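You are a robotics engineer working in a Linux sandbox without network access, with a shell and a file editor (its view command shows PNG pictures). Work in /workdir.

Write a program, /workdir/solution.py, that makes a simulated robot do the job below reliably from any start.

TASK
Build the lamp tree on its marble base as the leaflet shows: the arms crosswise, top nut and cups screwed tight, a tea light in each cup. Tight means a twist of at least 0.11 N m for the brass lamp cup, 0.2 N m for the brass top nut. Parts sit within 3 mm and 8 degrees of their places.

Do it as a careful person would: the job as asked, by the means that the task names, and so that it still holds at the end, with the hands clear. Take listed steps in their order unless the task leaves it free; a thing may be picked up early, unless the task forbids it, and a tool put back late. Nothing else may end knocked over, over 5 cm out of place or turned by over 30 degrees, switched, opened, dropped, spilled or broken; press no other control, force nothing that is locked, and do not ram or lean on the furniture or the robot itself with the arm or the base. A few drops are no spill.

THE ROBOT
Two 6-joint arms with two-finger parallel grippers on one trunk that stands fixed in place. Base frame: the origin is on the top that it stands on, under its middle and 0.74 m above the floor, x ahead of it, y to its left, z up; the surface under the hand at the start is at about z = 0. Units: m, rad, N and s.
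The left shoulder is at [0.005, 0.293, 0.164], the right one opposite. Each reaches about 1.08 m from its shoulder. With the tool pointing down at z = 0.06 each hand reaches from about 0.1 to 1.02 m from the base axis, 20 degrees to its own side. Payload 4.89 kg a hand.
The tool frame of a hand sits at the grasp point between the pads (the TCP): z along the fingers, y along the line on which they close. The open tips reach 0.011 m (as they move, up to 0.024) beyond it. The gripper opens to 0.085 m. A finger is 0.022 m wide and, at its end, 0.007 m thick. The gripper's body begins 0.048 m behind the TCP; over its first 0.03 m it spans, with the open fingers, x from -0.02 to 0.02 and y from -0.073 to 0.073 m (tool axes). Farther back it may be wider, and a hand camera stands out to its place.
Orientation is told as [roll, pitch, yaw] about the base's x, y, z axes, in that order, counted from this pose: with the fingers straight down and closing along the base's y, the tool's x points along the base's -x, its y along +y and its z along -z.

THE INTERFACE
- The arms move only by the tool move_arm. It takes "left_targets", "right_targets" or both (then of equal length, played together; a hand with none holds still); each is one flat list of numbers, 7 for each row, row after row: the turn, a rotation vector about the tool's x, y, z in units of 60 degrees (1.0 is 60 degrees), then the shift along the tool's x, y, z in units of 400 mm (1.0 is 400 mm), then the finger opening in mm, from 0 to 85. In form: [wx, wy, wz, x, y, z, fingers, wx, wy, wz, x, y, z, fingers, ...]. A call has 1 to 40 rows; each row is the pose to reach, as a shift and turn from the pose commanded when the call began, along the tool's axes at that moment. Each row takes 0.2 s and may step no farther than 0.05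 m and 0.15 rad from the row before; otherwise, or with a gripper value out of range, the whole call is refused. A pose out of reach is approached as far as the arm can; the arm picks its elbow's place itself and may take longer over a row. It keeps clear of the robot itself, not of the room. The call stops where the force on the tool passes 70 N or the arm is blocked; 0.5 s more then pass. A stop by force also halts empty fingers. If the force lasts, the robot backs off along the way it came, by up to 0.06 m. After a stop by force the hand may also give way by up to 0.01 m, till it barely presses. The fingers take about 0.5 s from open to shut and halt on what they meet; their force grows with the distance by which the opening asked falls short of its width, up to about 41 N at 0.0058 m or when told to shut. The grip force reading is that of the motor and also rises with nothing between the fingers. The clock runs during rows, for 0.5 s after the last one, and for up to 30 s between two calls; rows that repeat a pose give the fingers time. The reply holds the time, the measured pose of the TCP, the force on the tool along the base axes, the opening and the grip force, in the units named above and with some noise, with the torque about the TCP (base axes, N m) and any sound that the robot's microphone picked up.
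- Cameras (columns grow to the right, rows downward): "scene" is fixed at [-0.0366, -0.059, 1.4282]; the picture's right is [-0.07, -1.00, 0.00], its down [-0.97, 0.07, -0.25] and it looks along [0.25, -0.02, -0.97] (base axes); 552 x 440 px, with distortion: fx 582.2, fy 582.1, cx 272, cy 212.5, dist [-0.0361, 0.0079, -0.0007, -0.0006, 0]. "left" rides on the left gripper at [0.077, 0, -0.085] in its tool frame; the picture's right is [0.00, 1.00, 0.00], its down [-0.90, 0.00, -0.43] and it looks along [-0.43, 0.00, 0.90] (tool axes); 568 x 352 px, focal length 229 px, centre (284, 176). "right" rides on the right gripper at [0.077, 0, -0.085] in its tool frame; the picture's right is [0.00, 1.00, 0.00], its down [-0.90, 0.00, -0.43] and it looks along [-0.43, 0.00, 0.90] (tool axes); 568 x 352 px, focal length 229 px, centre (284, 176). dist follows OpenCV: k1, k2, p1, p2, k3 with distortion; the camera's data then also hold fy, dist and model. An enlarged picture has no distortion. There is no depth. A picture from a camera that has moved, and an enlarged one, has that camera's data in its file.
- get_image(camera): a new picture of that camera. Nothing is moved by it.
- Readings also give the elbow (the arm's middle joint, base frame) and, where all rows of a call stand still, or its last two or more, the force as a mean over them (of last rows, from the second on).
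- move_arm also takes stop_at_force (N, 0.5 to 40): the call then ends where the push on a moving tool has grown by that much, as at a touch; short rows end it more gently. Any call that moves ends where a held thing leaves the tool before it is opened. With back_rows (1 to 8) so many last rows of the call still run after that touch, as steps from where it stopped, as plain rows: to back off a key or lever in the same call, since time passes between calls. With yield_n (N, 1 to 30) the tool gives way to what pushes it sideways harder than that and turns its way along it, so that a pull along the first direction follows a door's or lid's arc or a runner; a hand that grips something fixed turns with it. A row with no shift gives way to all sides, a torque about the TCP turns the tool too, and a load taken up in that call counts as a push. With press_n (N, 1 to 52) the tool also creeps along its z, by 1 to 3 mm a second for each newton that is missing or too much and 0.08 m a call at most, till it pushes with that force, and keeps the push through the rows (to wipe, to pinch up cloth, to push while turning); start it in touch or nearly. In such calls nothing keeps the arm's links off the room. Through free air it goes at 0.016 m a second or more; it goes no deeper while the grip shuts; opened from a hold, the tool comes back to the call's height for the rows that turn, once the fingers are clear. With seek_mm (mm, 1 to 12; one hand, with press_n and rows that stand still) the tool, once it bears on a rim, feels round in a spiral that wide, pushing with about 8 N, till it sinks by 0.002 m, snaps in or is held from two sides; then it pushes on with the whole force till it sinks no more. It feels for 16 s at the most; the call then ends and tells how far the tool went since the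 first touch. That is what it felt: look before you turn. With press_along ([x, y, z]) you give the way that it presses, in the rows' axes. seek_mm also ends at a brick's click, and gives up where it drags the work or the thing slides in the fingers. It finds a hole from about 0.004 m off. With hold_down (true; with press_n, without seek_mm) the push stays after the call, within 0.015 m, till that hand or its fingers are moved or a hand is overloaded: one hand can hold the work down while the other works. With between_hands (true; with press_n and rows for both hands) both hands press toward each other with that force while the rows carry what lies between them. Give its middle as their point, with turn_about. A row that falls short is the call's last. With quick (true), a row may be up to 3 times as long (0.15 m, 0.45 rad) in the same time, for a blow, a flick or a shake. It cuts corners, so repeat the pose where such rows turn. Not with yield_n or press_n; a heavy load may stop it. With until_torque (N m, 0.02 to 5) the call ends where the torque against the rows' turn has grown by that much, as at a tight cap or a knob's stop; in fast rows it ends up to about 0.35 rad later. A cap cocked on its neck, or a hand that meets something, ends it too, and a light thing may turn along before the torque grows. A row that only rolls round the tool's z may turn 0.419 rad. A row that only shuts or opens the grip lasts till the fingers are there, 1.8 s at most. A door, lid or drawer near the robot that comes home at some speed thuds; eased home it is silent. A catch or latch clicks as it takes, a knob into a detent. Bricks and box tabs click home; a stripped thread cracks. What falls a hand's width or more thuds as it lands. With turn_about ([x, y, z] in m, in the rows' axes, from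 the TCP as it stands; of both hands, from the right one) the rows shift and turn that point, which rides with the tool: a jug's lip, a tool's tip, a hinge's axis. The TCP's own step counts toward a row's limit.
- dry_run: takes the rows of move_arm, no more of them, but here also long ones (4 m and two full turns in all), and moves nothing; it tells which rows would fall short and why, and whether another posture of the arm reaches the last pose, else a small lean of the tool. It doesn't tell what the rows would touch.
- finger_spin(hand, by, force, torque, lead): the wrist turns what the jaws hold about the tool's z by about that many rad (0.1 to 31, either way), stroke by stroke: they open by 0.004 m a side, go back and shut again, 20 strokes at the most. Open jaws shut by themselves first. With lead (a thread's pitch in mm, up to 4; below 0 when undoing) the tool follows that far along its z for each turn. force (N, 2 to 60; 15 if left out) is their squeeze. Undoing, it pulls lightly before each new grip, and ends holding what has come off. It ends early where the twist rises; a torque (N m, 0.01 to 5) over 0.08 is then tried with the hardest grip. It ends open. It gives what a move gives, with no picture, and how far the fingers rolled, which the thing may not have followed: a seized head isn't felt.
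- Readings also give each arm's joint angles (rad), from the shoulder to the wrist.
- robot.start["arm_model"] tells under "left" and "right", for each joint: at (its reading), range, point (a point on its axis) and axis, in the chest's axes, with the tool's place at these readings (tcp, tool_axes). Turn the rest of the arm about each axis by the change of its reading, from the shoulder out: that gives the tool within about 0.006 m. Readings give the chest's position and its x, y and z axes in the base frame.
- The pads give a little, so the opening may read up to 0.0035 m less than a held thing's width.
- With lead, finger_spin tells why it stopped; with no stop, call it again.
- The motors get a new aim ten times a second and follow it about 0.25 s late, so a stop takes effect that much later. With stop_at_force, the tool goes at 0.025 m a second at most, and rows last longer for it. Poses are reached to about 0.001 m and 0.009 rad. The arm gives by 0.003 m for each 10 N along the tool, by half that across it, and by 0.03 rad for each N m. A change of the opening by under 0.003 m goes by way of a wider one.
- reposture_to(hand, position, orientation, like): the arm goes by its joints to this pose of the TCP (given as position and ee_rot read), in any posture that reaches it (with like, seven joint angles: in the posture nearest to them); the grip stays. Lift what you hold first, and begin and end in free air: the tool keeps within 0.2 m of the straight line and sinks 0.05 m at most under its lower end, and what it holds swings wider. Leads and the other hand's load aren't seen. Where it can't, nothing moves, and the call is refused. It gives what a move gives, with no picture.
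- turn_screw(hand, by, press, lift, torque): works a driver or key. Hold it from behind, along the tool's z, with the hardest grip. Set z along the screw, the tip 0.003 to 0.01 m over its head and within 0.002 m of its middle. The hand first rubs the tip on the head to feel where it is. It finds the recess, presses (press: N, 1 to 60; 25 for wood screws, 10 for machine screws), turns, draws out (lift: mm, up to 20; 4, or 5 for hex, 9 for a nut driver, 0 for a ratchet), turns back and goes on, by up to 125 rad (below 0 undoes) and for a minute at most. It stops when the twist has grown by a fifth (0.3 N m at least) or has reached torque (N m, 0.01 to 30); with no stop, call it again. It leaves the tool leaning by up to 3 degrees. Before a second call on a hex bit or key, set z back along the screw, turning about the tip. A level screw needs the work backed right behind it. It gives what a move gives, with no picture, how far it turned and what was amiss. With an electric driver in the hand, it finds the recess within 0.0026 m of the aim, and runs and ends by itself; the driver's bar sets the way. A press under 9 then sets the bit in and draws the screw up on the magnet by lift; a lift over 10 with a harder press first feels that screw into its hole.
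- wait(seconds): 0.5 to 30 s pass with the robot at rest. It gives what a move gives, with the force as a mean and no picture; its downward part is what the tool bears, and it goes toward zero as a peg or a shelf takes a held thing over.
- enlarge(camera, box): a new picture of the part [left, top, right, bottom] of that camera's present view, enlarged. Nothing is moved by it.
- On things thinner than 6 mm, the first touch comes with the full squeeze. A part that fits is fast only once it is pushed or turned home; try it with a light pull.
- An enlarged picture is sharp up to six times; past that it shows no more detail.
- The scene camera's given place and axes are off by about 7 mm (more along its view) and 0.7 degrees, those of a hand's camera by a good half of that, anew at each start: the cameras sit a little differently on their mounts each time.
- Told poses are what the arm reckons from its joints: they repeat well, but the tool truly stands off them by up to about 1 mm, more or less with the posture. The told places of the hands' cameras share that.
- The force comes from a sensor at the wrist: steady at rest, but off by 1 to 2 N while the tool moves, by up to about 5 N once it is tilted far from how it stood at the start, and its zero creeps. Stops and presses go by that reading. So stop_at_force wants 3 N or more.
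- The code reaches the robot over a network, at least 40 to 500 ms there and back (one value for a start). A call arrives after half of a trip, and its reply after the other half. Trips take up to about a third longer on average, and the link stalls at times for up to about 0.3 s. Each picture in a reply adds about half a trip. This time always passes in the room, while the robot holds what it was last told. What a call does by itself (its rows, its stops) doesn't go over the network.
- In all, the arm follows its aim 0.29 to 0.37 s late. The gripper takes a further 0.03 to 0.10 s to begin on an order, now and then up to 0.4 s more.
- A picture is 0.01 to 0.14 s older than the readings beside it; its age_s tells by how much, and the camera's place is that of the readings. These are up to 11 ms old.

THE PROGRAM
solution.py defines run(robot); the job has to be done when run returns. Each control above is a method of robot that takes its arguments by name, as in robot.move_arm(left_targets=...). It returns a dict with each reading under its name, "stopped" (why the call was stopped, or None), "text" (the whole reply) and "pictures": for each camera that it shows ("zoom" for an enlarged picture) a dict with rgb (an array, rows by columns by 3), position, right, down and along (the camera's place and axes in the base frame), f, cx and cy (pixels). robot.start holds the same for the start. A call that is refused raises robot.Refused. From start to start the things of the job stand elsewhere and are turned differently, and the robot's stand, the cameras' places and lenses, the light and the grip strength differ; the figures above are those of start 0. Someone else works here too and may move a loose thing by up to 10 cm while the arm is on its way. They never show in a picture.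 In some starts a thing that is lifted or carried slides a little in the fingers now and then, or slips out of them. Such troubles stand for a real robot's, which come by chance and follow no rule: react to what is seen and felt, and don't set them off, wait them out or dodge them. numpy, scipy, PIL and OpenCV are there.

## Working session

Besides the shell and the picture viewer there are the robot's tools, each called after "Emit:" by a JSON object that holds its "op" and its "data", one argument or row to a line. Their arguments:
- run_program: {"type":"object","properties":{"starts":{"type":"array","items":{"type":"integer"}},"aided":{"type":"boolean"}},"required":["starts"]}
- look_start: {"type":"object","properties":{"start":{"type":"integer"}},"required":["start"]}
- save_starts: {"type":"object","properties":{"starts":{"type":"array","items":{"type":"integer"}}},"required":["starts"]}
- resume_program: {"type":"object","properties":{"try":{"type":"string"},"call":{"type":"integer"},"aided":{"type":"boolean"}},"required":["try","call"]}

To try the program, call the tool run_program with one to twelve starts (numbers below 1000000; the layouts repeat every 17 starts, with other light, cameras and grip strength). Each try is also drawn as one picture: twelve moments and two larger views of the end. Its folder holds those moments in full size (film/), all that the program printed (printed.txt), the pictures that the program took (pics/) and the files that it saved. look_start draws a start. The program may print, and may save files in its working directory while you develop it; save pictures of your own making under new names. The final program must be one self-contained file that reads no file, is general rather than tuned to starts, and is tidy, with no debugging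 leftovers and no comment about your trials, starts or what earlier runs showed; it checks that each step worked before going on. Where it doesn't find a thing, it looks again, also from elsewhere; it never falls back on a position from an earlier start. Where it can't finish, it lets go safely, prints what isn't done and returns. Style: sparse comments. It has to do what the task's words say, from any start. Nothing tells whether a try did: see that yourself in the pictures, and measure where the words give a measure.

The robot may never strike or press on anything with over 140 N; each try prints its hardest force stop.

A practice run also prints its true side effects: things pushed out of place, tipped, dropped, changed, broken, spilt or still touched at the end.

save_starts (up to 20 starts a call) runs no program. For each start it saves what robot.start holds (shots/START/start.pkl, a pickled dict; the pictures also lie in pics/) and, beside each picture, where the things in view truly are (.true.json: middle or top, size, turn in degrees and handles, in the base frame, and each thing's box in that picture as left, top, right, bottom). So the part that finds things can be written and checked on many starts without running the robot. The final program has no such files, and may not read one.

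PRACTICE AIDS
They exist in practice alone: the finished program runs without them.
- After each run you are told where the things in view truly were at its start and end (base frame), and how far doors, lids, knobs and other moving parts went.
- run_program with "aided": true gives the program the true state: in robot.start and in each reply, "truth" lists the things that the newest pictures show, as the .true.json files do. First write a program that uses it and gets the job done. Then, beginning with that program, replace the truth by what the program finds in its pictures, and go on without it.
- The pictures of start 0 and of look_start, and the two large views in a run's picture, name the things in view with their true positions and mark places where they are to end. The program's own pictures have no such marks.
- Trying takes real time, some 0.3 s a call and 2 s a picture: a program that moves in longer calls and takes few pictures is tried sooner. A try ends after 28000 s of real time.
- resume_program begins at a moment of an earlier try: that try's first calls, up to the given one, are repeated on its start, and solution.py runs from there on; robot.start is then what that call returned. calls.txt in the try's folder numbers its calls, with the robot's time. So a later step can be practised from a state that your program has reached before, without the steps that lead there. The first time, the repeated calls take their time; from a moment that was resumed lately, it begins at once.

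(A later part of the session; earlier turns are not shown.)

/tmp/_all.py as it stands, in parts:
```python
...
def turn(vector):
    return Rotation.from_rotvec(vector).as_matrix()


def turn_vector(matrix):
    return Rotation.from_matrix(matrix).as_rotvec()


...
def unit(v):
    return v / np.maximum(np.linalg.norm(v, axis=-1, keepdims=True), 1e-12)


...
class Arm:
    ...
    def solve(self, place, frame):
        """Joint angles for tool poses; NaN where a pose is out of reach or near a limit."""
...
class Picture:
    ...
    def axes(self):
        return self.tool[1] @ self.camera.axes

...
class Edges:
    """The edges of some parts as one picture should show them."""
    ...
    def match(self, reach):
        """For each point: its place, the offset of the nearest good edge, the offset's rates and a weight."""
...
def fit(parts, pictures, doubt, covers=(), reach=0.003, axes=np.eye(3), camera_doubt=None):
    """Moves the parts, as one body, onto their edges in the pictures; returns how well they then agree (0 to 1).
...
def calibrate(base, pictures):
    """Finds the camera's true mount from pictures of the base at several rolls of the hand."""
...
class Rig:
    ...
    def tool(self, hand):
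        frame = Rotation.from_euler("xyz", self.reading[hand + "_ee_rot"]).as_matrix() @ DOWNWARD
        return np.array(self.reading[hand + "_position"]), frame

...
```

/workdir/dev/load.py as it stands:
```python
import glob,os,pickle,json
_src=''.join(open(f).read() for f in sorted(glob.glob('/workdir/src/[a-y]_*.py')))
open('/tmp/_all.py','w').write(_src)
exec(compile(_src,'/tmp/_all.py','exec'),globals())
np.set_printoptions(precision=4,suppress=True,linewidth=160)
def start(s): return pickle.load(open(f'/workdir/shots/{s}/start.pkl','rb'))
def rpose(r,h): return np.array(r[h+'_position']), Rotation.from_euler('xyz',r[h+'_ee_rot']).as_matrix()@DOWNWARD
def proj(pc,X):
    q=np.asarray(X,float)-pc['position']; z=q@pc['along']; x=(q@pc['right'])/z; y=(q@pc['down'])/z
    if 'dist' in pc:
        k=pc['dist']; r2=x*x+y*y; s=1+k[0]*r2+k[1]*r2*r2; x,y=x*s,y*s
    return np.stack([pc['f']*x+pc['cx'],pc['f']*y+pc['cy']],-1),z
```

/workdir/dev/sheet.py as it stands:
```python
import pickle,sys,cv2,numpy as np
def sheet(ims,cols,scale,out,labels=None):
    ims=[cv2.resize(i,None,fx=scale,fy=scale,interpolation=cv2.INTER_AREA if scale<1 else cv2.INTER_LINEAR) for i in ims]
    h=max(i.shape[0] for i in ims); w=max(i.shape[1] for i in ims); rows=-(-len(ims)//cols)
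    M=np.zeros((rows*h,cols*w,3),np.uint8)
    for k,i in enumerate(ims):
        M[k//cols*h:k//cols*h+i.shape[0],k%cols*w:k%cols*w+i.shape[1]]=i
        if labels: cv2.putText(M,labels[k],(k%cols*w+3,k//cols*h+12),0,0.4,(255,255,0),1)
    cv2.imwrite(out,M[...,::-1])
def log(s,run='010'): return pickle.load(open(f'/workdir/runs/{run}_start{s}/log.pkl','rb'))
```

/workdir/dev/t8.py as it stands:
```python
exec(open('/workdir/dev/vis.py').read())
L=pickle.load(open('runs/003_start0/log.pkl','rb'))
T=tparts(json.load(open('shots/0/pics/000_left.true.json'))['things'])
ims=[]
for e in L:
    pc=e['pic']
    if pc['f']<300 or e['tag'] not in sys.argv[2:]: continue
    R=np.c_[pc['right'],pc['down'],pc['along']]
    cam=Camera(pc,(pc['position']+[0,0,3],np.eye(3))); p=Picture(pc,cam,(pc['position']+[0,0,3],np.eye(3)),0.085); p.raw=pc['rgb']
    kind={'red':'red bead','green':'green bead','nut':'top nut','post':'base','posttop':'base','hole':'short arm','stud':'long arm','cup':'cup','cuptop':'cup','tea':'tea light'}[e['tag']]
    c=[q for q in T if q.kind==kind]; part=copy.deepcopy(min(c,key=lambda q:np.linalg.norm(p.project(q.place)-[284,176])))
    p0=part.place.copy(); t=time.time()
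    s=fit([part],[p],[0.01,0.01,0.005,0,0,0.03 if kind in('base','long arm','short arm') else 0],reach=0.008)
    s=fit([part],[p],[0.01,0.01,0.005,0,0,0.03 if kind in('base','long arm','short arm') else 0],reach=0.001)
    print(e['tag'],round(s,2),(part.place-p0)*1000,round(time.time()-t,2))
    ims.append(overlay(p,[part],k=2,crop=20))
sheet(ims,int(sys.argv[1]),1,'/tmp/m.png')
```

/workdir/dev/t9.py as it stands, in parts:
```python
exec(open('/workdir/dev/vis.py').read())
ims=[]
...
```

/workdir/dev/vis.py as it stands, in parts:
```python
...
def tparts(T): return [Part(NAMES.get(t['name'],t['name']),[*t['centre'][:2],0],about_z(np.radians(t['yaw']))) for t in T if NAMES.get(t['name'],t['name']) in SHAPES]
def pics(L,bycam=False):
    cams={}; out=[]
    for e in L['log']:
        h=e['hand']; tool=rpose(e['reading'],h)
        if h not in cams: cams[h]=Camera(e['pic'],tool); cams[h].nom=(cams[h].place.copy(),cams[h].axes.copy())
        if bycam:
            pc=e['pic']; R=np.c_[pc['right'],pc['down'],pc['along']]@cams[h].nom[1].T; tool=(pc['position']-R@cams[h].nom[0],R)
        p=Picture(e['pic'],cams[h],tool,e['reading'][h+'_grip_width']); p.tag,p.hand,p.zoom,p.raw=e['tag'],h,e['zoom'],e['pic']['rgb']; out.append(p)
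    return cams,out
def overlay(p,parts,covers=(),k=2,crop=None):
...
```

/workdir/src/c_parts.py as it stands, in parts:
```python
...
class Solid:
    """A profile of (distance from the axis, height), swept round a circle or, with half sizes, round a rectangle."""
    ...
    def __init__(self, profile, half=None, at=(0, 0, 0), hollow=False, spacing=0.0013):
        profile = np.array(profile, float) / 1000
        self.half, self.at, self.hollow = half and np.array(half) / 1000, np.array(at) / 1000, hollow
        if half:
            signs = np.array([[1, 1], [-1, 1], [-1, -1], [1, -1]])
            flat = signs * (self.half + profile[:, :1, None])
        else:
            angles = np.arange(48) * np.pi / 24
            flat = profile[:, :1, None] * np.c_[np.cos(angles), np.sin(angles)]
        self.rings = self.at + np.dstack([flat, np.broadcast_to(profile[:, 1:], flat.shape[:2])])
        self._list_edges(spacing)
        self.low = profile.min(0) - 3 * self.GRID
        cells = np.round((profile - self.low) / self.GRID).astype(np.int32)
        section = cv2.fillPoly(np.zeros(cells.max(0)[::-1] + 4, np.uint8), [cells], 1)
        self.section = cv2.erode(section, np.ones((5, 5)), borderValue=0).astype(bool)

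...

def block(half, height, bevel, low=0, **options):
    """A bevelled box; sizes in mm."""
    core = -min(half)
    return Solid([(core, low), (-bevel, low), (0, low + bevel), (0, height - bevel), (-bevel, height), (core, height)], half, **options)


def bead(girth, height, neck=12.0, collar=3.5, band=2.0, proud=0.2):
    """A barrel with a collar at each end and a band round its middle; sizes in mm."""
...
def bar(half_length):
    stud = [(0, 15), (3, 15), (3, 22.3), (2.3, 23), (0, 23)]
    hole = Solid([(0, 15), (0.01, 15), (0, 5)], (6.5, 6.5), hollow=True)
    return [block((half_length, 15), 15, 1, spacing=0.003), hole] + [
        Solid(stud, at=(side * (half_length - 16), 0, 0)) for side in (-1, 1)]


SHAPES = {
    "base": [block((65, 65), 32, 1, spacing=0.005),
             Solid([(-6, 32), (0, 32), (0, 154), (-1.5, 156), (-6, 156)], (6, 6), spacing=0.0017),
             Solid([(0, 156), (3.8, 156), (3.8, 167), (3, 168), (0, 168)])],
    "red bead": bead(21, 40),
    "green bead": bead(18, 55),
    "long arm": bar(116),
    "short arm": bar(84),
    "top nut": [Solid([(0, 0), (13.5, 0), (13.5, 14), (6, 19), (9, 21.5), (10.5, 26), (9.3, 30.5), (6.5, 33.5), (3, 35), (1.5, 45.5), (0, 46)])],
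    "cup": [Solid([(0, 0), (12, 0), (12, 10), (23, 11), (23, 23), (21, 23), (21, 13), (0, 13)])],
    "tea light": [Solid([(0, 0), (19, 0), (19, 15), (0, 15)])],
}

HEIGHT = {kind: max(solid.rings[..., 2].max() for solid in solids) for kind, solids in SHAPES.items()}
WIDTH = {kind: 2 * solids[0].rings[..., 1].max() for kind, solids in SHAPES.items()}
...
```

Emit:
{"op": "run_program", "data": {
  "starts": [1,2,3],
  "aided": true
}}

```text
start 1: the program ran to its end; ended at 534 s after 314 calls; force stops 0; side effects: none; picture: runs/011_start1/film.png
truly, at the start (base frame, m): marble lamp base middle [0.301, -0.02, 0.084], turned -96.0 degrees; red bead middle [0.139, 0.029, 0.02], turned -112.0 degrees; long lamp arm middle [0.453, 0.25, 0.012], turned -76.0 degrees; tea light middle [0.232, -0.402, 0.009], turned 67.0 degrees; tea light middle [0.445, -0.087, 0.009], turned -162.0 degrees; green bead middle [0.351, 0.141, 0.028], turned -21.0 degrees; short lamp arm middle [0.266, 0.233, 0.012], turned -110.0 degrees; tea light middle [0.457, -0.187, 0.009], turned 4.0 degrees; tea light middle [0.255, -0.308, 0.009], turned 85.0 degrees; brass lamp cup middle [0.337, -0.152, 0.012], turned -27.0 degrees; brass lamp cup middle [0.35, -0.228, 0.012], turned 75.0 degrees; brass lamp cup middle [0.099, -0.145, 0.012], turned -132.0 degrees; brass lamp cup middle [0.18, -0.188, 0.012], turned -25.0 degrees; brass top nut middle [0.228, 0.092, 0.023], turned 157.0 degrees; lamp tree leaflet middle [0.626, -0.002, 0.133], turned -89.0 degrees
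truly, at the end (base frame, m): marble lamp base middle [0.301, -0.02, 0.084], turned -96.0 degrees; red bead middle [0.139, 0.029, 0.02], turned -112.0 degrees; long lamp arm middle [0.453, 0.25, 0.012], turned -76.0 degrees; tea light middle [0.232, -0.402, 0.009], turned 67.0 degrees; tea light middle [0.445, -0.087, 0.009], turned -162.0 degrees; green bead middle [0.351, 0.141, 0.028], turned -21.0 degrees; short lamp arm middle [0.266, 0.233, 0.012], turned -110.0 degrees; tea light middle [0.457, -0.187, 0.009], turned 4.0 degrees; tea light middle [0.255, -0.308, 0.009], turned 85.0 degrees; brass lamp cup middle [0.337, -0.152, 0.012], turned -27.0 degrees; brass lamp cup middle [0.35, -0.228, 0.012], turned 75.0 degrees; brass lamp cup middle [0.099, -0.145, 0.012], turned -132.0 degrees; brass lamp cup middle [0.18, -0.188, 0.012], turned -25.0 degrees; brass top nut middle [0.228, 0.092, 0.023], turned 157.0 degrees
clock 534.1 132

start 2: the program ran to its end; ended at 509 s after 312 calls; force stops 0; side effects: none; picture: runs/011_start2/film.png
truly, at the start (base frame, m): marble lamp base middle [0.325, 0.099, 0.084], turned 84.0 degrees; red bead middle [0.226, 0.249, 0.02], turned -152.0 degrees; long lamp arm middle [0.484, 0.169, 0.012], turned 80.0 degrees; tea light middle [0.411, -0.132, 0.009], turned 49.0 degrees; tea light middle [0.206, -0.375, 0.009], turned -154.0 degrees; green bead middle [0.161, 0.115, 0.028], turned 15.0 degrees; short lamp arm middle [0.406, 0.379, 0.012], turned 6.0 degrees; tea light middle [0.463, -0.353, 0.009], turned 35.0 degrees; tea light middle [0.355, -0.012, 0.009], turned -17.0 degrees; brass lamp cup middle [0.251, -0.287, 0.012], turned -111.0 degrees; brass lamp cup middle [0.263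, -0.033, 0.012], turned 146.0 degrees; brass lamp cup middle [0.314, -0.146, 0.012], turned 90.0 degrees; brass lamp cup middle [0.42, -0.215, 0.012], turned -95.0 degrees; brass top nut middle [0.306, 0.223, 0.023], turned 140.0 degrees; lamp tree leaflet middle [0.634, 0.001, 0.133], turned -90.0 degrees; painted pine box middle [0.423, 0.5, 0.013], turned -88.0 degrees
truly, at the end (base frame, m): marble lamp base middle [0.325, 0.099, 0.084], turned 84.0 degrees; red bead middle [0.226, 0.249, 0.02], turned -152.0 degrees; long lamp arm middle [0.484, 0.169, 0.012], turned 80.0 degrees; tea light middle [0.411, -0.132, 0.009], turned 49.0 degrees; tea light middle [0.206, -0.375, 0.009], turned -154.0 degrees; green bead middle [0.161, 0.115, 0.028], turned 15.0 degrees; short lamp arm middle [0.406, 0.379, 0.012], turned 6.0 degrees; tea light middle [0.463, -0.353, 0.009], turned 35.0 degrees; tea light middle [0.355, -0.012, 0.009], turned -17.0 degrees; brass lamp cup middle [0.251, -0.287, 0.012], turned -111.0 degrees; brass lamp cup middle [0.263, -0.033, 0.012], turned 146.0 degrees; brass lamp cup middle [0.314, -0.146, 0.012], turned 90.0 degrees; brass lamp cup middle [0.42, -0.215, 0.012], turned -95.0 degrees; brass top nut middle [0.306, 0.223, 0.023], turned 140.0 degrees
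clock 509.0 128

start 3: the program crashed; ended at 87 s after 58 calls; force stops 0; side effects: none; picture: runs/011_start3/film.png
truly, at the start (base frame, m): marble lamp base middle [0.37, -0.012, 0.084], turned -85.0 degrees; red bead middle [0.244, 0.389, 0.02], turned 87.0 degrees; long lamp arm middle [0.449, 0.276, 0.012], turned -83.0 degrees; tea light middle [0.21, -0.029, 0.009], turned -54.0 degrees; tea light middle [0.449, -0.219, 0.009], turned -62.0 degrees; green bead middle [0.139, 0.147, 0.028], turned 142.0 degrees; short lamp arm middle [0.323, 0.312, 0.012], turned -109.0 degrees; tea light middle [0.434, -0.128, 0.009], turned -2.0 degrees; tea light middle [0.087, -0.266, 0.009], turned -129.0 degrees; brass lamp cup middle [0.241, -0.169, 0.012], turned -104.0 degrees; brass lamp cup middle [0.337, -0.14, 0.012], turned 40.0 degrees; brass lamp cup middle [0.302, -0.337, 0.012], turned 154.0 degrees; brass lamp cup middle [0.487, 0.004, 0.012], turned 17.0 degrees; brass top nut middle [0.312, 0.107, 0.023], turned 44.0 degrees; lamp tree leaflet middle [0.635, 0.0, 0.133], turned -90.0 degrees; painted pine box middle [0.423, 0.5, 0.013], turned -88.0 degrees
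truly, at the end (base frame, m): marble lamp base middle [0.37, -0.012, 0.084], turned -85.0 degrees; red bead middle [0.244, 0.389, 0.02], turned 87.0 degrees; long lamp arm middle [0.449, 0.276, 0.012], turned -83.0 degrees; tea light middle [0.21, -0.029, 0.009], turned -54.0 degrees; tea light middle [0.449, -0.219, 0.009], turned -62.0 degrees; green bead middle [0.139, 0.147, 0.028], turned 142.0 degrees; short lamp arm middle [0.323, 0.312, 0.012], turned -109.0 degrees; tea light middle [0.434, -0.128, 0.009], turned -2.0 degrees; tea light middle [0.087, -0.266, 0.009], turned -129.0 degrees; brass lamp cup middle [0.241, -0.169, 0.012], turned -104.0 degrees; brass lamp cup middle [0.337, -0.14, 0.012], turned 40.0 degrees; brass lamp cup middle [0.302, -0.337, 0.012], turned 154.0 degrees; brass lamp cup middle [0.487, 0.004, 0.012], turned 17.0 degrees; brass top nut middle [0.312, 0.107, 0.023], turned 44.0 degrees; yellow pot middle [0.255, 0.463, 0.009], turned -90.0 degrees; yellow pot middle [0.255, 0.531, 0.009], turned -90.0 degrees
Traceback (most recent call last):
  File "solution.py", line 706, in run
    if travel(h,g): rig.wait(0.5); snap(h,p.kind,p.at([0,0,top/2]),0.036 if 'arm' not in p.kind else 0.08); LOG[-1]['at']=LOG[-2]['at']=p.place; got+=1
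       ~~~~~~^^^^^
  File "solution.py", line 674, in travel
    if rig.go(h,g): print('STOP',rig.reading['stopped'])
       ~~~~~~^^^^^
  File "solution.py", line 636, in go
    return self.follow(hand, poses[:, :3], tool_frame(poses[:, 3], poses[:, 4]), **options)
           ~~~~~~~~~~~^^^^^^^^^^^^^^^^^^^^^^^^^^^^^^^^^^^^^^^^^^^^^^^^^^^^^^^^^^^^^^^^^^^^^
  File "solution.py", line 628, in follow
    stopped = self.send(hand, steps, **options)
  File "solution.py", line 621, in send
    self.reading = self.robot.move_arm(**{hand + "_targets": np.ravel(rows).tolist()}, **options)
                   ~~~~~~~~~~~~~~~~~~~^^^^^^^^^^^^^^^^^^^^^^^^^^^^^^^^^^^^^^^^^^^^^^^^^^^^^^^^^^^
Refused: row 1 steps farther than a row can; nothing moved
```

```bash
cd /workdir; tail -4 runs/011_start3/calls.txt | cut -c1-400; ls runs/011_start3/ | head
```

```text
54 80.6 s wait
55 80.9 s get_image
56 81.4 s enlarge
57 86.4 s move_arm
calls.txt
film
film.png
pics
printed.txt
solution.py
```

```bash
cd /workdir && python3 - <<'E'
s=open('dev/vis.py').read()
s=s.replace("tool=(pc['position']-R@cams[h].nom[0],R)","tool=(pc['position']-R@cams[h].nom[0] if bycam==1 else tool[0],R)")
s=s.replace("p.tag,p.hand","p.at=e.get('at'); p.tag,p.hand")
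open('dev/vis.py','w').write(s)
s=open('src/c_parts.py').read()
s=s.replace("        profile = np.array(profile, float) / 1000\n","        self.profile = profile = np.array(profile, float) / 1000\n")
open('src/c_parts.py','w').write(s)
E
cat > dev/shape.py <<'E'
exec(open('/workdir/dev/vis.py').read())
import scipy.sparse as sp
mode=int(sys.argv[1]); kinds=sys.argv[2].split(',')
obs=[]
for s in (1,2):
    L=log(s,'011'); cams,P=pics(L,mode); T=tparts(L['truth']); del L
    for h in cams:
        base=copy.deepcopy([p for p in T if p.kind=='base'][0]); C=[p for p in P if p.tag=='calib' and p.hand==h and p.zoom]
        calibrate(base,C); obs+=[(base,p) for p in C]
        for k in kinds:
            V=[p for p in P if p.tag==k and p.hand==h and p.zoom]
            for at in {tuple(p.at) for p in V}:
                W=[p for p in V if tuple(p.at)==at]; part=copy.deepcopy(min(T,key=lambda q:np.linalg.norm(q.place-at)))
                a=fit([part],W,[.003,.003,.001,0,0,.03*('arm' in k)],reach=0.002); obs+=[(part,p) for p in W]
    del P
SP={id(x):0.0013 for k in SHAPES for x in SHAPES[k]}
ORIG={k:[x.profile.copy() for x in SHAPES[k]] for k in SHAPES}; CUR={k:[x.copy() for x in v] for k,v in ORIG.items()}
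idx={}; sig=[]
def col(key,n,s):
    if key not in idx: idx[key]=len(sig); sig.extend(np.broadcast_to(s,n))
    return idx[key]+np.arange(n)
tot=None
for it in range(7):
    rows=[]
    for part,p in obs:
        E=Edges(p,[part])
        if len(E.points)<10: continue
        pts,off,rates,w=E.match(0.001 if it<3 else 0.0005); fr=p.tool[1]
        blocks=[(col(('pose',id(part)),6,[.01,.01,.001,1e-7,1e-7,.05 if part.kind in('base','long arm','short arm') else 1e-7]),np.c_[rates,np.cross(pts-part.place,rates)]),
                (col(('cam',id(p.camera)),6,[.005]*3+[.005]*3),np.c_[-rates@fr,-np.cross(pts-p.eye,rates)@fr]),
                (col(('pic',id(p)),3,.00025),-rates)]
        lr=rates@part.frame; best=np.full(len(pts),9.); J={}
        cand=[]
        for si,x in enumerate(SHAPES[part.kind]):
            q=E.points-x.at
            if x.half is None: rho=np.hypot(q[:,0],q[:,1]); rad=np.c_[unit(q[:,:2]),0*rho]
            else:
                d=abs(q[:,:2])-x.half; rho=d.max(1); rad=np.c_[np.sign(q[:,:2])*(d>rho[:,None]-1e-5),0*rho]
            rz=np.c_[rho,q[:,2]]; a,b=x.profile[:-1],x.profile[1:]
            t=np.clip(((rz[:,None]-a)*(b-a)).sum(2)/((b-a)**2).sum(1),0,1); dist=np.linalg.norm(rz[:,None]-a-t[...,None]*(b-a),axis=2)
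            seg=dist.argmin(1); cand.append((dist.min(1)-1e-6*si,seg,t[np.arange(len(t)),seg],rad))
        who=np.argmin([c[0] for c in cand],0)
        for si,(dd,seg,t,rad) in enumerate(cand):
            n=len(CUR[part.kind][si]); M=np.zeros((len(pts),n,2)); g=np.c_[(lr*rad).sum(1),lr[:,2]]*(who==si)[:,None]; ar=np.arange(len(pts))
            M[ar,seg]+=g*(1-t)[:,None]; M[ar,seg+1]+=g*t[:,None]
            blocks.append((col(('sh',part.kind,si),2*n,.0004),M.reshape(len(pts),-1)))
        rows.append((np.concatenate([b[0] for b in blocks]),np.hstack([b[1] for b in blocks]),off,w*min(1,200/len(w))*0.2))
    N=len(sig); S=np.array(sig); tot=np.zeros(N) if tot is None else np.r_[tot,np.zeros(N-len(tot))]
    A=np.diag(1/S**2); b=-tot/S**2
    for c,J,o,w in rows: A[np.ix_(c,c)]+=J.T@(J*w[:,None]); b[c]+=J.T@(o*w)
    st=np.linalg.solve(A,b); tot+=st; done=set()
    for part,p in obs:
        for key,ob in ((('pose',id(part)),part),(('cam',id(p.camera)),p.camera),(('pic',id(p)),p)):
            if key in done or key not in idx: continue
            done.add(key); x=st[idx[key]:idx[key]+6]
            if key[0]=='pose': ob.place=ob.place+x[:3]; ob.frame=turn(x[3:])@ob.frame
            elif key[0]=='cam': ob.place=ob.place+x[:3]; ob.axes=turn(x[3:])@ob.axes
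            else: ob.tool=(ob.tool[0]+x[:3],ob.tool[1])
    for key in idx:
        if key[0]=='sh':
            _,k,si=key; x=SHAPES[k][si]; CUR[k][si]+=st[idx[key]:idx[key]+CUR[k][si].size].reshape(-1,2)
            SHAPES[k][si]=Solid(CUR[k][si]*1000,None if x.half is None else tuple(x.half*1000),x.at*1000,x.hollow,0.004 if x.half is not None and x.half[0]>0.02 else 0.0013)
sd=np.sqrt(np.diag(np.linalg.inv(A)))
print('pic rms mm',np.sqrt(np.mean([tot[idx[k]:idx[k]+3]**2 for k in idx if k[0]=='pic'],0))*1000)
for key in idx:
    if key[0]=='sh':
        _,k,si=key; d=sd[idx[key]:idx[key]+CUR[k][si].size].reshape(-1,2)*1000
        print(k,si,' '.join(f"({r:.2f}{'?'*int(a>.25)},{z:.2f}{'?'*int(b>.25)})" for (r,z),(a,b) in zip(CUR[k][si]*1000,d)))
for c in {id(p.camera):p.camera for _,p in obs}.values(): print('cam',((c.place-c.nom[0])*1000).round(2),np.degrees(turn_vector(c.axes@c.nom[1].T)).round(2))
print('z',[(q.kind[:5],round(q.place[2]*1000,1)) for q in {id(a):a for a,_ in obs}.values()])
ims=[]
for k in kinds:
    V=[(a,p) for a,p in obs if p.tag==k]
    for a,p in V[:6:2]: ims.append(overlay(p,[a],k=2,crop=10)[:600,:640])
sheet(ims,3,0.8,'/tmp/m.png')
E
for m in 0 1 2; do python3 dev/shape.py $m cup | grep -E "rms|cam|base|cup|^z"; done
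```

```text
pic rms mm [0.1014 0.095  0.0376]
base 0 (-65.00?,0.00?) (-1.00?,0.00?) (-0.02,1.11?) (0.02,30.95?) (-0.02,31.05) (-65.00?,32.00?)
base 1 (-6.00?,32.00?) (-0.04,32.14?) (-0.12,154.15) (-1.63,156.23) (-6.00?,156.00?)
base 2 (-0.00?,156.00?) (3.80,156.12?) (3.90,166.91) (3.01,168.22) (0.00?,168.00?)
cup 0 (0.00?,0.00?) (12.00?,0.00?) (12.00?,10.00?) (22.26,11.13?) (22.56,23.11) (20.76,23.04) (20.34,12.74?) (-0.00?,13.00?)
cam [-0.2   1.84  0.1 ] [-0.37  0.08 -0.19]
cam [-0.44 -3.48  0.83] [0.25 0.14 0.06]
cam [ 2.1   3.3  -2.83] [ 0.03 -0.09 -0.13]
cam [ 1.29 -0.64 -5.95] [ 0.02 -0.   -0.09]
z [('base', np.float64(-0.3)), ('base', np.float64(-0.2)), ('cup', np.float64(-0.4)), ('base', np.float64(-0.1)), ('base', np.float64(-0.1)), ('cup', np.float64(-0.2))]
pic rms mm [0.089  0.0947 0.0341]
base 0 (-65.00?,0.00?) (-1.00?,0.00?) (-0.00,1.08?) (0.04,30.89?) (-0.01,31.07) (-65.00?,32.00?)
base 1 (-6.00?,32.00?) (-0.05,32.20?) (-0.11,154.25) (-1.65,156.30) (-6.00?,156.00?)
base 2 (-0.00?,156.00?) (3.72,156.10?) (3.90,166.88?) (3.03,168.30) (-0.00?,168.00?)
cup 0 (0.00?,0.00?) (12.00?,0.00?) (12.00?,10.00?) (22.32,11.11?) (22.57,22.95) (20.77,22.89) (20.87,13.04?) (0.00?,13.00?)
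cam [ 0.26  1.03 -0.72] [-0.38  0.08 -0.26]
cam [-1.27 -3.35  1.03] [0.32 0.15 0.12]
cam [ 2.53  2.98 -3.89] [ 0.03 -0.08 -0.19]
cam [ 1.55 -0.45 -5.77] [-0.07  0.08 -0.17]
z [('base', np.float64(0.4)), ('base', np.float64(-0.4)), ('cup', np.float64(-0.3)), ('base', np.float64(0.6)), ('base', np.float64(-0.2)), ('cup', np.float64(-0.2))]
pic rms mm [0.0847 0.0872 0.0352]
base 0 (-65.00?,0.00?) (-1.00?,0.00?) (0.01,1.09?) (0.05,30.88?) (0.02,30.96) (-65.00?,32.00?)
base 1 (-6.00?,32.00?) (-0.05,32.16?) (-0.11,154.23) (-1.65,156.26) (-6.00?,156.00?)
base 2 (-0.00?,156.00?) (3.74,156.12?) (3.91,166.89?) (3.01,168.26) (0.00?,168.00?)
cup 0 (0.00?,0.00?) (12.00?,0.00?) (12.00?,10.00?) (22.26,11.12?) (22.54,23.01) (20.74,22.95) (20.61,12.95?) (-0.00?,13.00?)
cam [-0.41  1.44 -0.05] [-0.38  0.1  -0.27]
cam [-0.57 -3.44  0.83] [0.34 0.15 0.08]
cam [ 2.22  3.3  -2.99] [ 0.02 -0.08 -0.21]
cam [ 1.1  -0.81 -6.01] [-0.06  0.08 -0.16]
z [('base', np.float64(-0.3)), ('base', np.float64(-0.4)), ('cup', np.float64(-0.2)), ('base', np.float64(-0.1)), ('base', np.float64(-0.2)), ('cup', np.float64(-0.1))]
```

```bash
cd /workdir && python3 - <<'E'
s=open('src/c_parts.py').read()
a=s.index('SHAPES = {');b=s.index('HEIGHT = {')
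s=s[:a]+'''SHAPES = {
    "base": [Solid([(-65, 0), (0, 0), (0, 31), (-65, 31)], (65, 65), spacing=0.005),
             Solid([(-6, 32), (0, 32), (0, 154.1), (-1.6, 156.1), (-6, 156.1)], (5.95, 5.95), spacing=0.0017),
             Solid([(0, 156.1), (3.9, 156.1), (3.9, 166.9), (3, 168.1), (0, 168.1)])],
    "red bead": bead(21, 40),
    "green bead": bead(18, 55),
    "long arm": bar(116),
    "short arm": bar(84),
    "top nut": [Solid([(0, 0), (13.5, 0), (13.5, 14), (6, 19), (9, 21.5), (10.5, 26), (9.3, 30.5), (6.5, 33.5), (3, 35), (1.5, 45.5), (0, 46)])],
    "cup": [Solid([(0, 0), (12, 0), (12, 10), (22.5, 11), (22.55, 23), (20.75, 23), (20.7, 13), (0, 13)])],
    "tea light": [Solid([(0, 0), (19, 0), (19, 15), (0, 15)])],
}

'''+s[b:]
open('src/c_parts.py','w').write(s)
E
python3 dev/shape.py 2 "red bead,green bead,top nut,tea light,long arm,short arm" | sed 's/np.float64//g'
```

```text
pic rms mm [0.102  0.0892 0.0347]
base 0 (-65.00?,0.00?) (0.01,0.10?) (0.15,30.36) (-65.00?,31.00?)
base 1 (-6.00?,32.00?) (0.01,32.09?) (-0.06,154.21) (-1.62,156.21) (-6.00?,156.10?)
base 2 (-0.00?,156.10?) (3.81,156.20?) (3.95,166.72?) (3.01,168.26) (0.00?,168.10?)
red bead 0 (8.85?,20.00?) (8.81,1.05?) (9.85?,0.00?) (13.50?,0.00?) (13.50?,3.50?) (12.00?,3.50?) (15.42?,6.40?) (17.67?,9.30?) (19.28,12.17?) (20.29,15.07?) (20.86,18.04?) (20.93,18.23?) (20.86,21.98?) (20.77,22.00?) (20.30,24.84?) (19.08,27.75?) (17.71,30.72?) (15.42?,33.60?) (12.00?,36.50?) (13.38,36.60?) (13.50,39.80) (9.94,39.92) (8.85,38.92) (8.73?,20.00?)
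green bead 0 (8.85?,27.50?) (8.81,1.07?) (9.85?,0.00?) (13.44,0.04?) (13.62,3.45?) (12.00?,3.50?) (14.04?,7.89?) (15.69,12.25?) (16.48,16.73?) (17.20,21.13?) (17.88,25.42?) (17.94,25.58?) (17.70,29.47?) (17.67,29.32) (17.24,33.88?) (16.66,38.29?) (15.52,42.69?) (14.01?,47.10?) (12.00?,51.50?) (13.48,51.62?) (13.46,54.94) (9.92,55.04) (8.86,54.00) (8.78?,27.50?)
top nut 0 (0.00?,-0.00?) (13.38,-0.16?) (13.52,13.70) (6.00?,19.00?) (8.98,21.60?) (10.37,25.95) (9.45,30.38?) (6.50?,33.50?) (2.90,35.43) (1.22,45.51?) (0.00?,46.00?)
long arm 0 (-15.00?,0.00?) (-1.00?,0.00?) (-0.20,1.23?) (0.16,14.01?) (0.10,14.19) (-15.00?,15.00?)
long arm 1 (-0.00?,15.00?) (-0.52,14.90) (-0.00?,5.00?)
long arm 2 (-0.00?,15.00?) (2.84,15.12?) (2.92,22.23?) (2.12,23.10) (-0.00?,23.00?)
long arm 3 (-0.00?,15.00?) (2.83,15.15?) (2.97,22.24?) (2.19,23.17) (-0.00?,23.00?)
short arm 0 (-15.00?,0.00?) (-1.00?,0.00?) (-0.07,1.24?) (0.16,13.92?) (0.03,14.35) (-15.00?,15.00?)
short arm 1 (0.00?,15.00?) (-0.53,14.90) (-0.01?,5.00?)
short arm 2 (-0.00?,15.00?) (2.81,15.13?) (2.94,22.20?) (2.09,23.08?) (-0.00?,23.00?)
short arm 3 (-0.00?,15.00?) (2.90,15.11?) (2.93,22.32?) (2.07,23.09?) (-0.00?,23.00?)
tea light 0 (0.00?,-0.00?) (19.07,-0.65?) (19.08,15.58?) (0.01?,15.00?)
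cam [-0.26  1.47  0.12] [-0.37  0.09 -0.27]
cam [-0.71 -3.45  0.76] [0.34 0.17 0.07]
cam [ 2.32  3.21 -2.92] [ 0.01 -0.08 -0.19]
cam [ 1.05 -0.79 -6.21] [-0.05  0.1  -0.16]
z [('base', (-0.4)), ('red b', (0.2)), ('green', (0.3)), ('top n', (0.2)), ('long ', (-0.4)), ('short', (-0.5)), ('base', (-0.3)), ('tea l', (2.3)), ('tea l', (-0.0)), ('base', (-0.1)), ('red b', (0.4)), ('green', (0.4)), ('top n', (0.6)), ('long ', (-0.4)), ('short', (-0.2)), ('base', (-0.0)), ('tea l', (2.7))]
```

View /tmp/m.png

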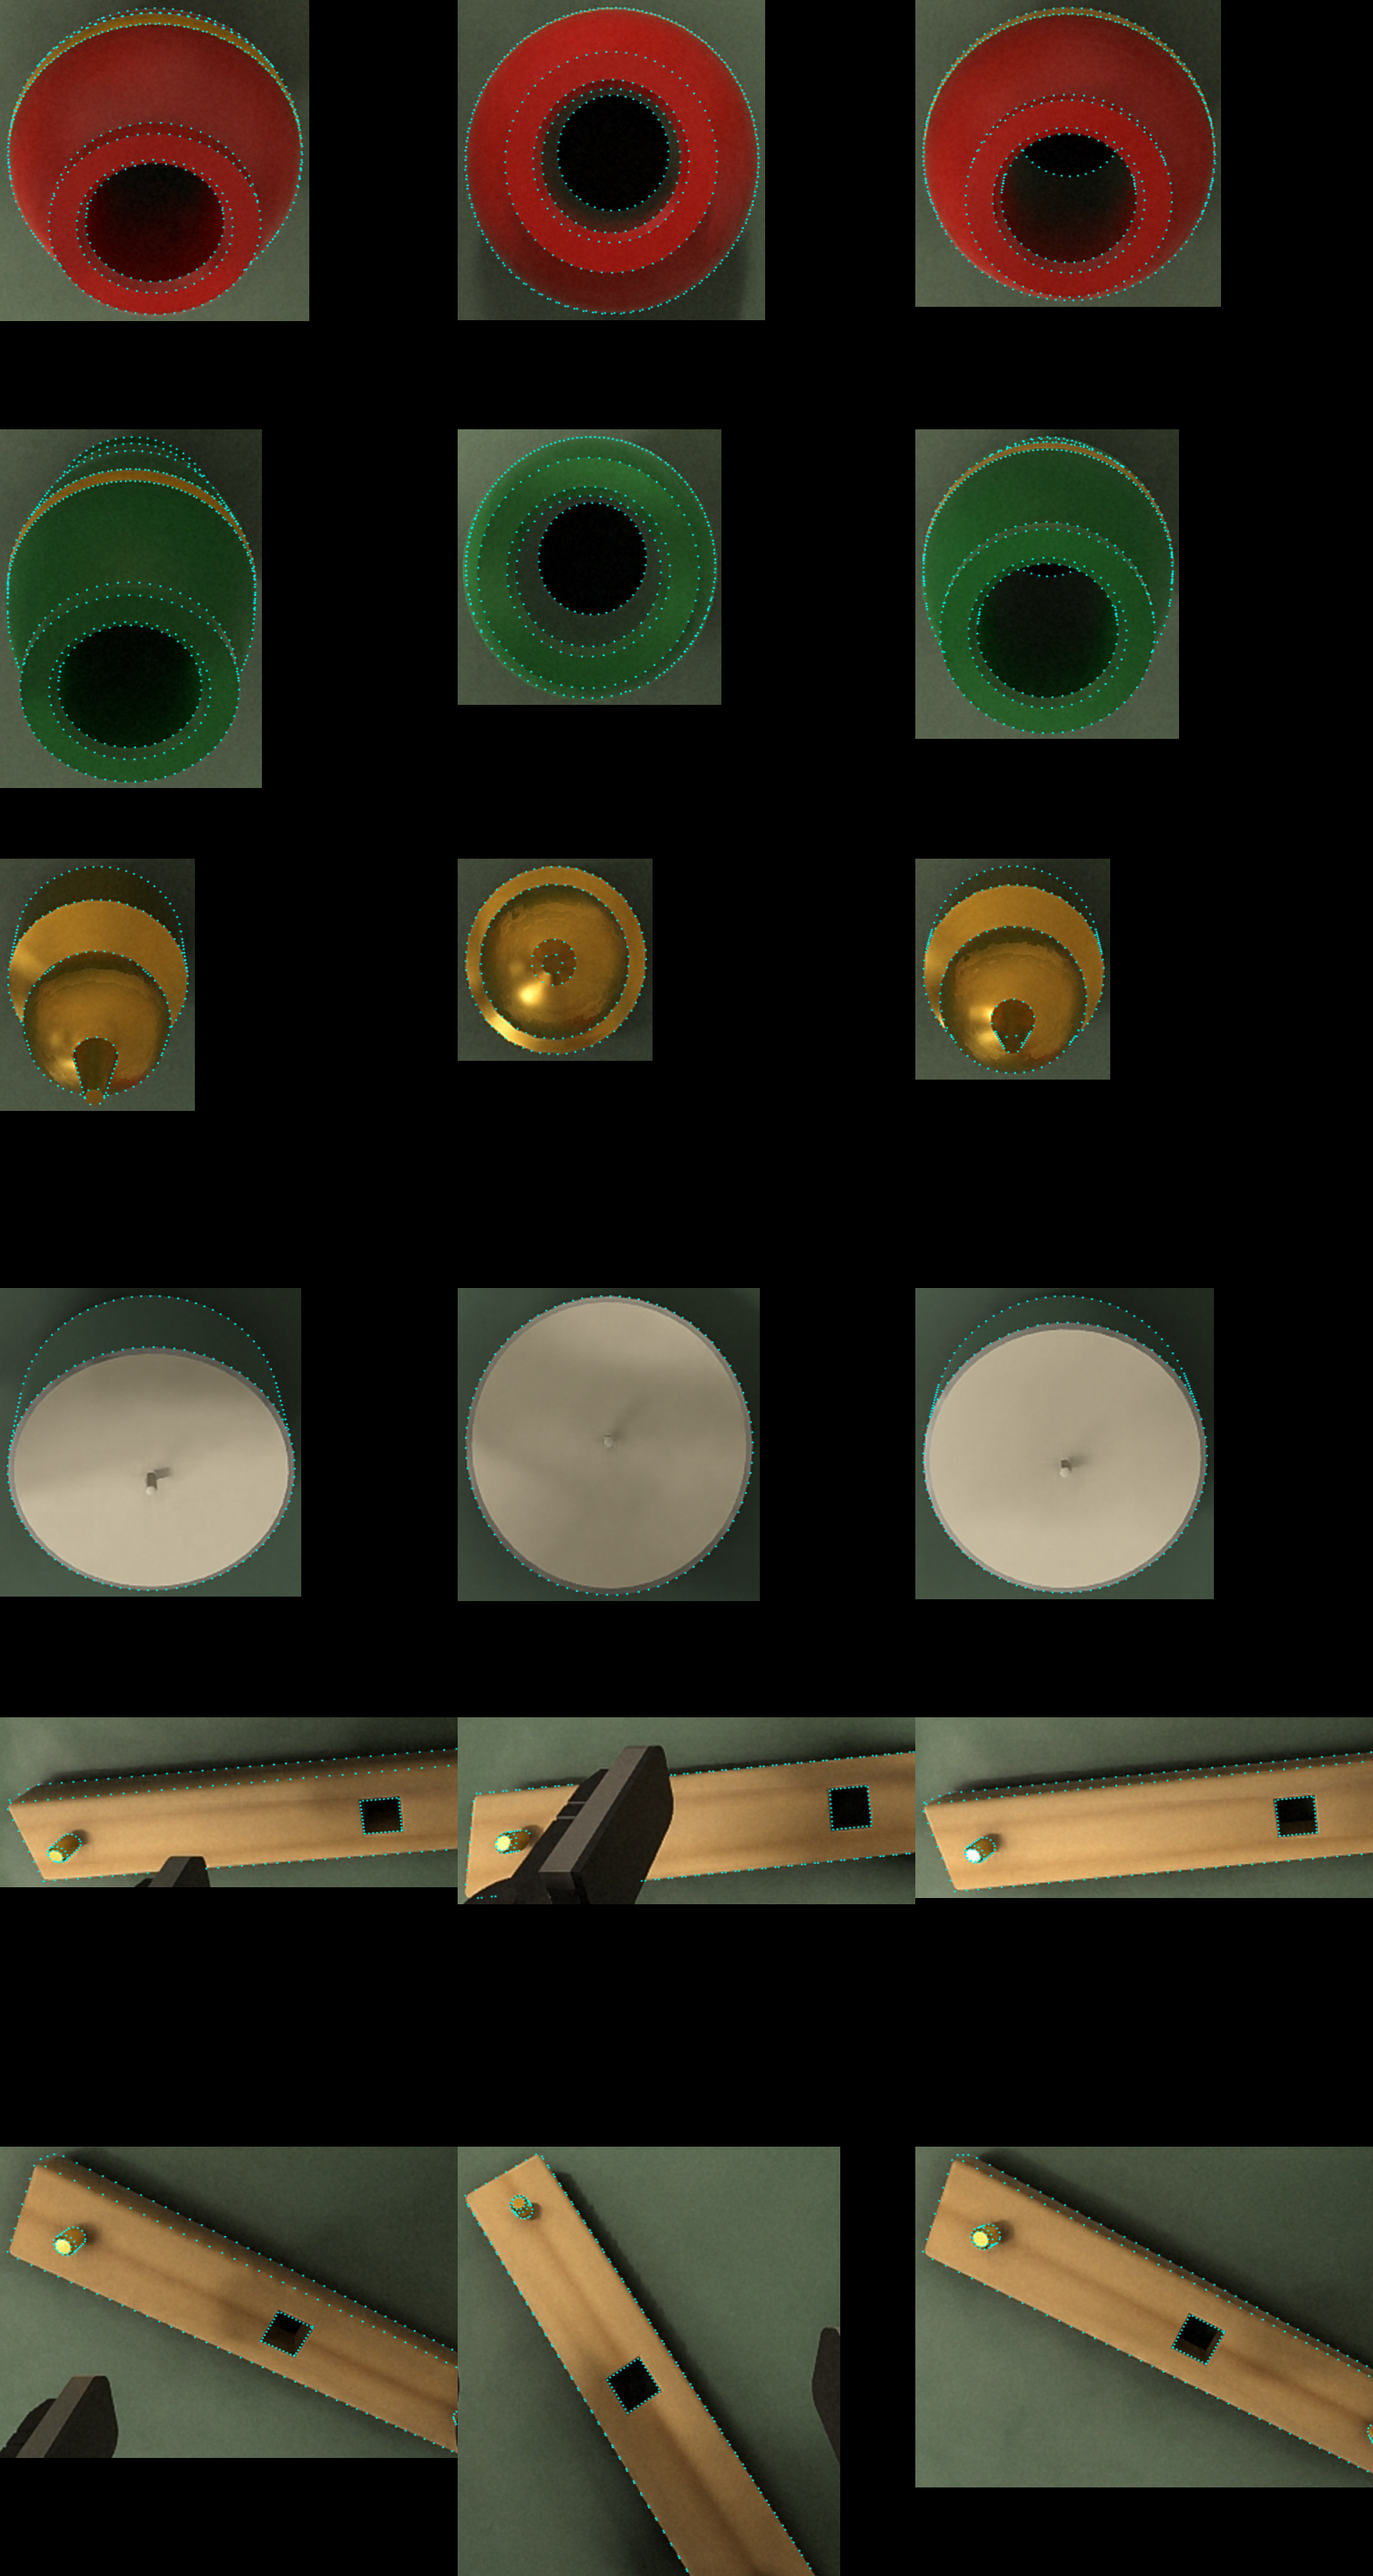

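```bash
cd /workdir && python3 - <<'E'
s=open('src/c_parts.py').read()
a=s.index('def block(');b=s.index('HEIGHT = {')
s=s[:a]+'''def block(half, height, spacing):
    """A box; sizes in mm. Rounded edges show a little below the true top."""
    return Solid([(-min(half), 0), (0, 0), (0, height), (-min(half), height)], half, spacing=spacing)


def bead(girth, height, neck=12.0, collar=3.5, band=2.0, proud=0.15):
    """A barrel with a collar at each end and a band round its middle; sizes in mm."""
    middle, sag = height / 2, girth - proud - neck
    arc = ((middle - collar) ** 2 + sag ** 2) / (2 * sag)
    belly = [(neck + sag - arc + np.sqrt(arc ** 2 - (z - middle) ** 2), z) for z in np.linspace(collar, middle - band, 6)]
    lower = [(8.8, middle), (8.85, 1.05), (9.9, 0), (13.5, 0), (13.5, collar), *belly, (girth, middle - band)]
    return [Solid(lower + [(r, height - z) for r, z in lower[::-1]])]


def bar(half_length):
    stud = [(0, 15), (2.85, 15), (2.93, 22.2), (2.1, 23.1), (0, 23.1)]
    hole = Solid([(0.3, 14.9), (0, 14.9), (0, 14.85)], (6, 6), hollow=True)
    return [block((half_length + 0.1, 15.1), 14.2, 0.003), hole] + [
        Solid(stud, at=(side * (half_length - 16), 0, 0), spacing=0.0008) for side in (-1, 1)]


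SHAPES = {
    "base": [block((65.1, 65.1), 30.5, 0.005),
             Solid([(-5.9, 32), (0, 32), (0, 154.2), (-1.6, 156.2), (-5.9, 156.2)], (5.92, 5.92), spacing=0.0017),
             Solid([(0, 156.2), (3.9, 156.2), (3.9, 166.8), (3, 168.2), (0, 168.2)], spacing=0.001)],
    "red bead": bead(20.95, 40),
    "green bead": bead(17.9, 55),
    "long arm": bar(116),
    "short arm": bar(84),
    "top nut": [Solid([(0, 0), (13.45, 0), (13.5, 13.8), (6, 19), (8.9, 21.4), (10.15, 24), (10.4, 26.5), (9.9, 29.3), (8.4, 32),
                       (6, 34.1), (2.9, 35.5), (1.25, 45.6), (0, 46)])],
    "cup": [Solid([(0, 0), (12, 0), (12, 10), (22.5, 11), (22.55, 23), (20.75, 23), (20.7, 13), (0, 13)])],
    "tea light": [Solid([(0, 0), (19, 0), (19, 17.6), (18.2, 17.6), (18.2, 17.4), (0, 17.4)])],
}

'''+s[b:]
open('src/c_parts.py','w').write(s)
E
python3 dev/shape.py 2 "tea light,cup,long arm" | sed 's/np.float64//g' | grep -v ^cam; python3 dev/t8.py 3 tea cup; python3 -c "
import cv2; m=cv2.imread('/tmp/m.png'); cv2.imwrite('/tmp/m.png',cv2.resize(m,None,fx=0.5,fy=0.5,interpolation=cv2.INTER_AREA))"
```

```text
pic rms mm [0.0992 0.0779 0.0383]
base 0 (-65.10?,0.00?) (-0.08,0.10?) (0.10,30.15) (-65.10?,30.50?)
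base 1 (-5.90?,32.00?) (0.04,32.07?) (-0.03,154.24) (-1.58,156.23) (-5.90?,156.20?)
base 2 (-0.00?,156.20?) (3.82,156.28?) (3.95,166.62?) (3.01,168.28) (0.00?,168.20?)
long arm 0 (-15.10?,0.00?) (-0.47,0.39?) (0.05,13.90) (-15.10?,14.20?)
long arm 1 (0.30?,14.90?) (-0.04,14.73) (-0.00?,14.85?)
long arm 2 (-0.00?,15.00?) (2.82,15.10?) (2.92,22.10?) (2.08,23.06) (0.00?,23.10?)
long arm 3 (-0.00?,15.00?) (2.82,15.15?) (2.96,22.07?) (2.11,23.14?) (0.00?,23.10?)
tea light 0 (0.00?,0.00?) (18.93,0.22?) (19.10,17.32) (18.26,17.51) (18.26,17.48) (0.00?,17.40?)
cup 0 (0.00?,0.00?) (12.00?,0.00?) (12.00?,10.00?) (22.19,11.04?) (22.54,23.13) (20.73,23.07) (20.21,12.75?) (0.00?,13.00?)
z [('base', (-0.5)), ('long ', (-0.4)), ('base', (-0.3)), ('tea l', (0.4)), ('tea l', (0.6)), ('cup', (-0.3)), ('base', (-0.0)), ('long ', (-0.2)), ('base', (-0.0)), ('tea l', (0.9)), ('cup', (0.0))]
cup 0.62 [-0.4062 -6.2061  0.172 ] 0.06
tea 0.76 [ 0.8958 -4.596   0.2142] 0.05
```

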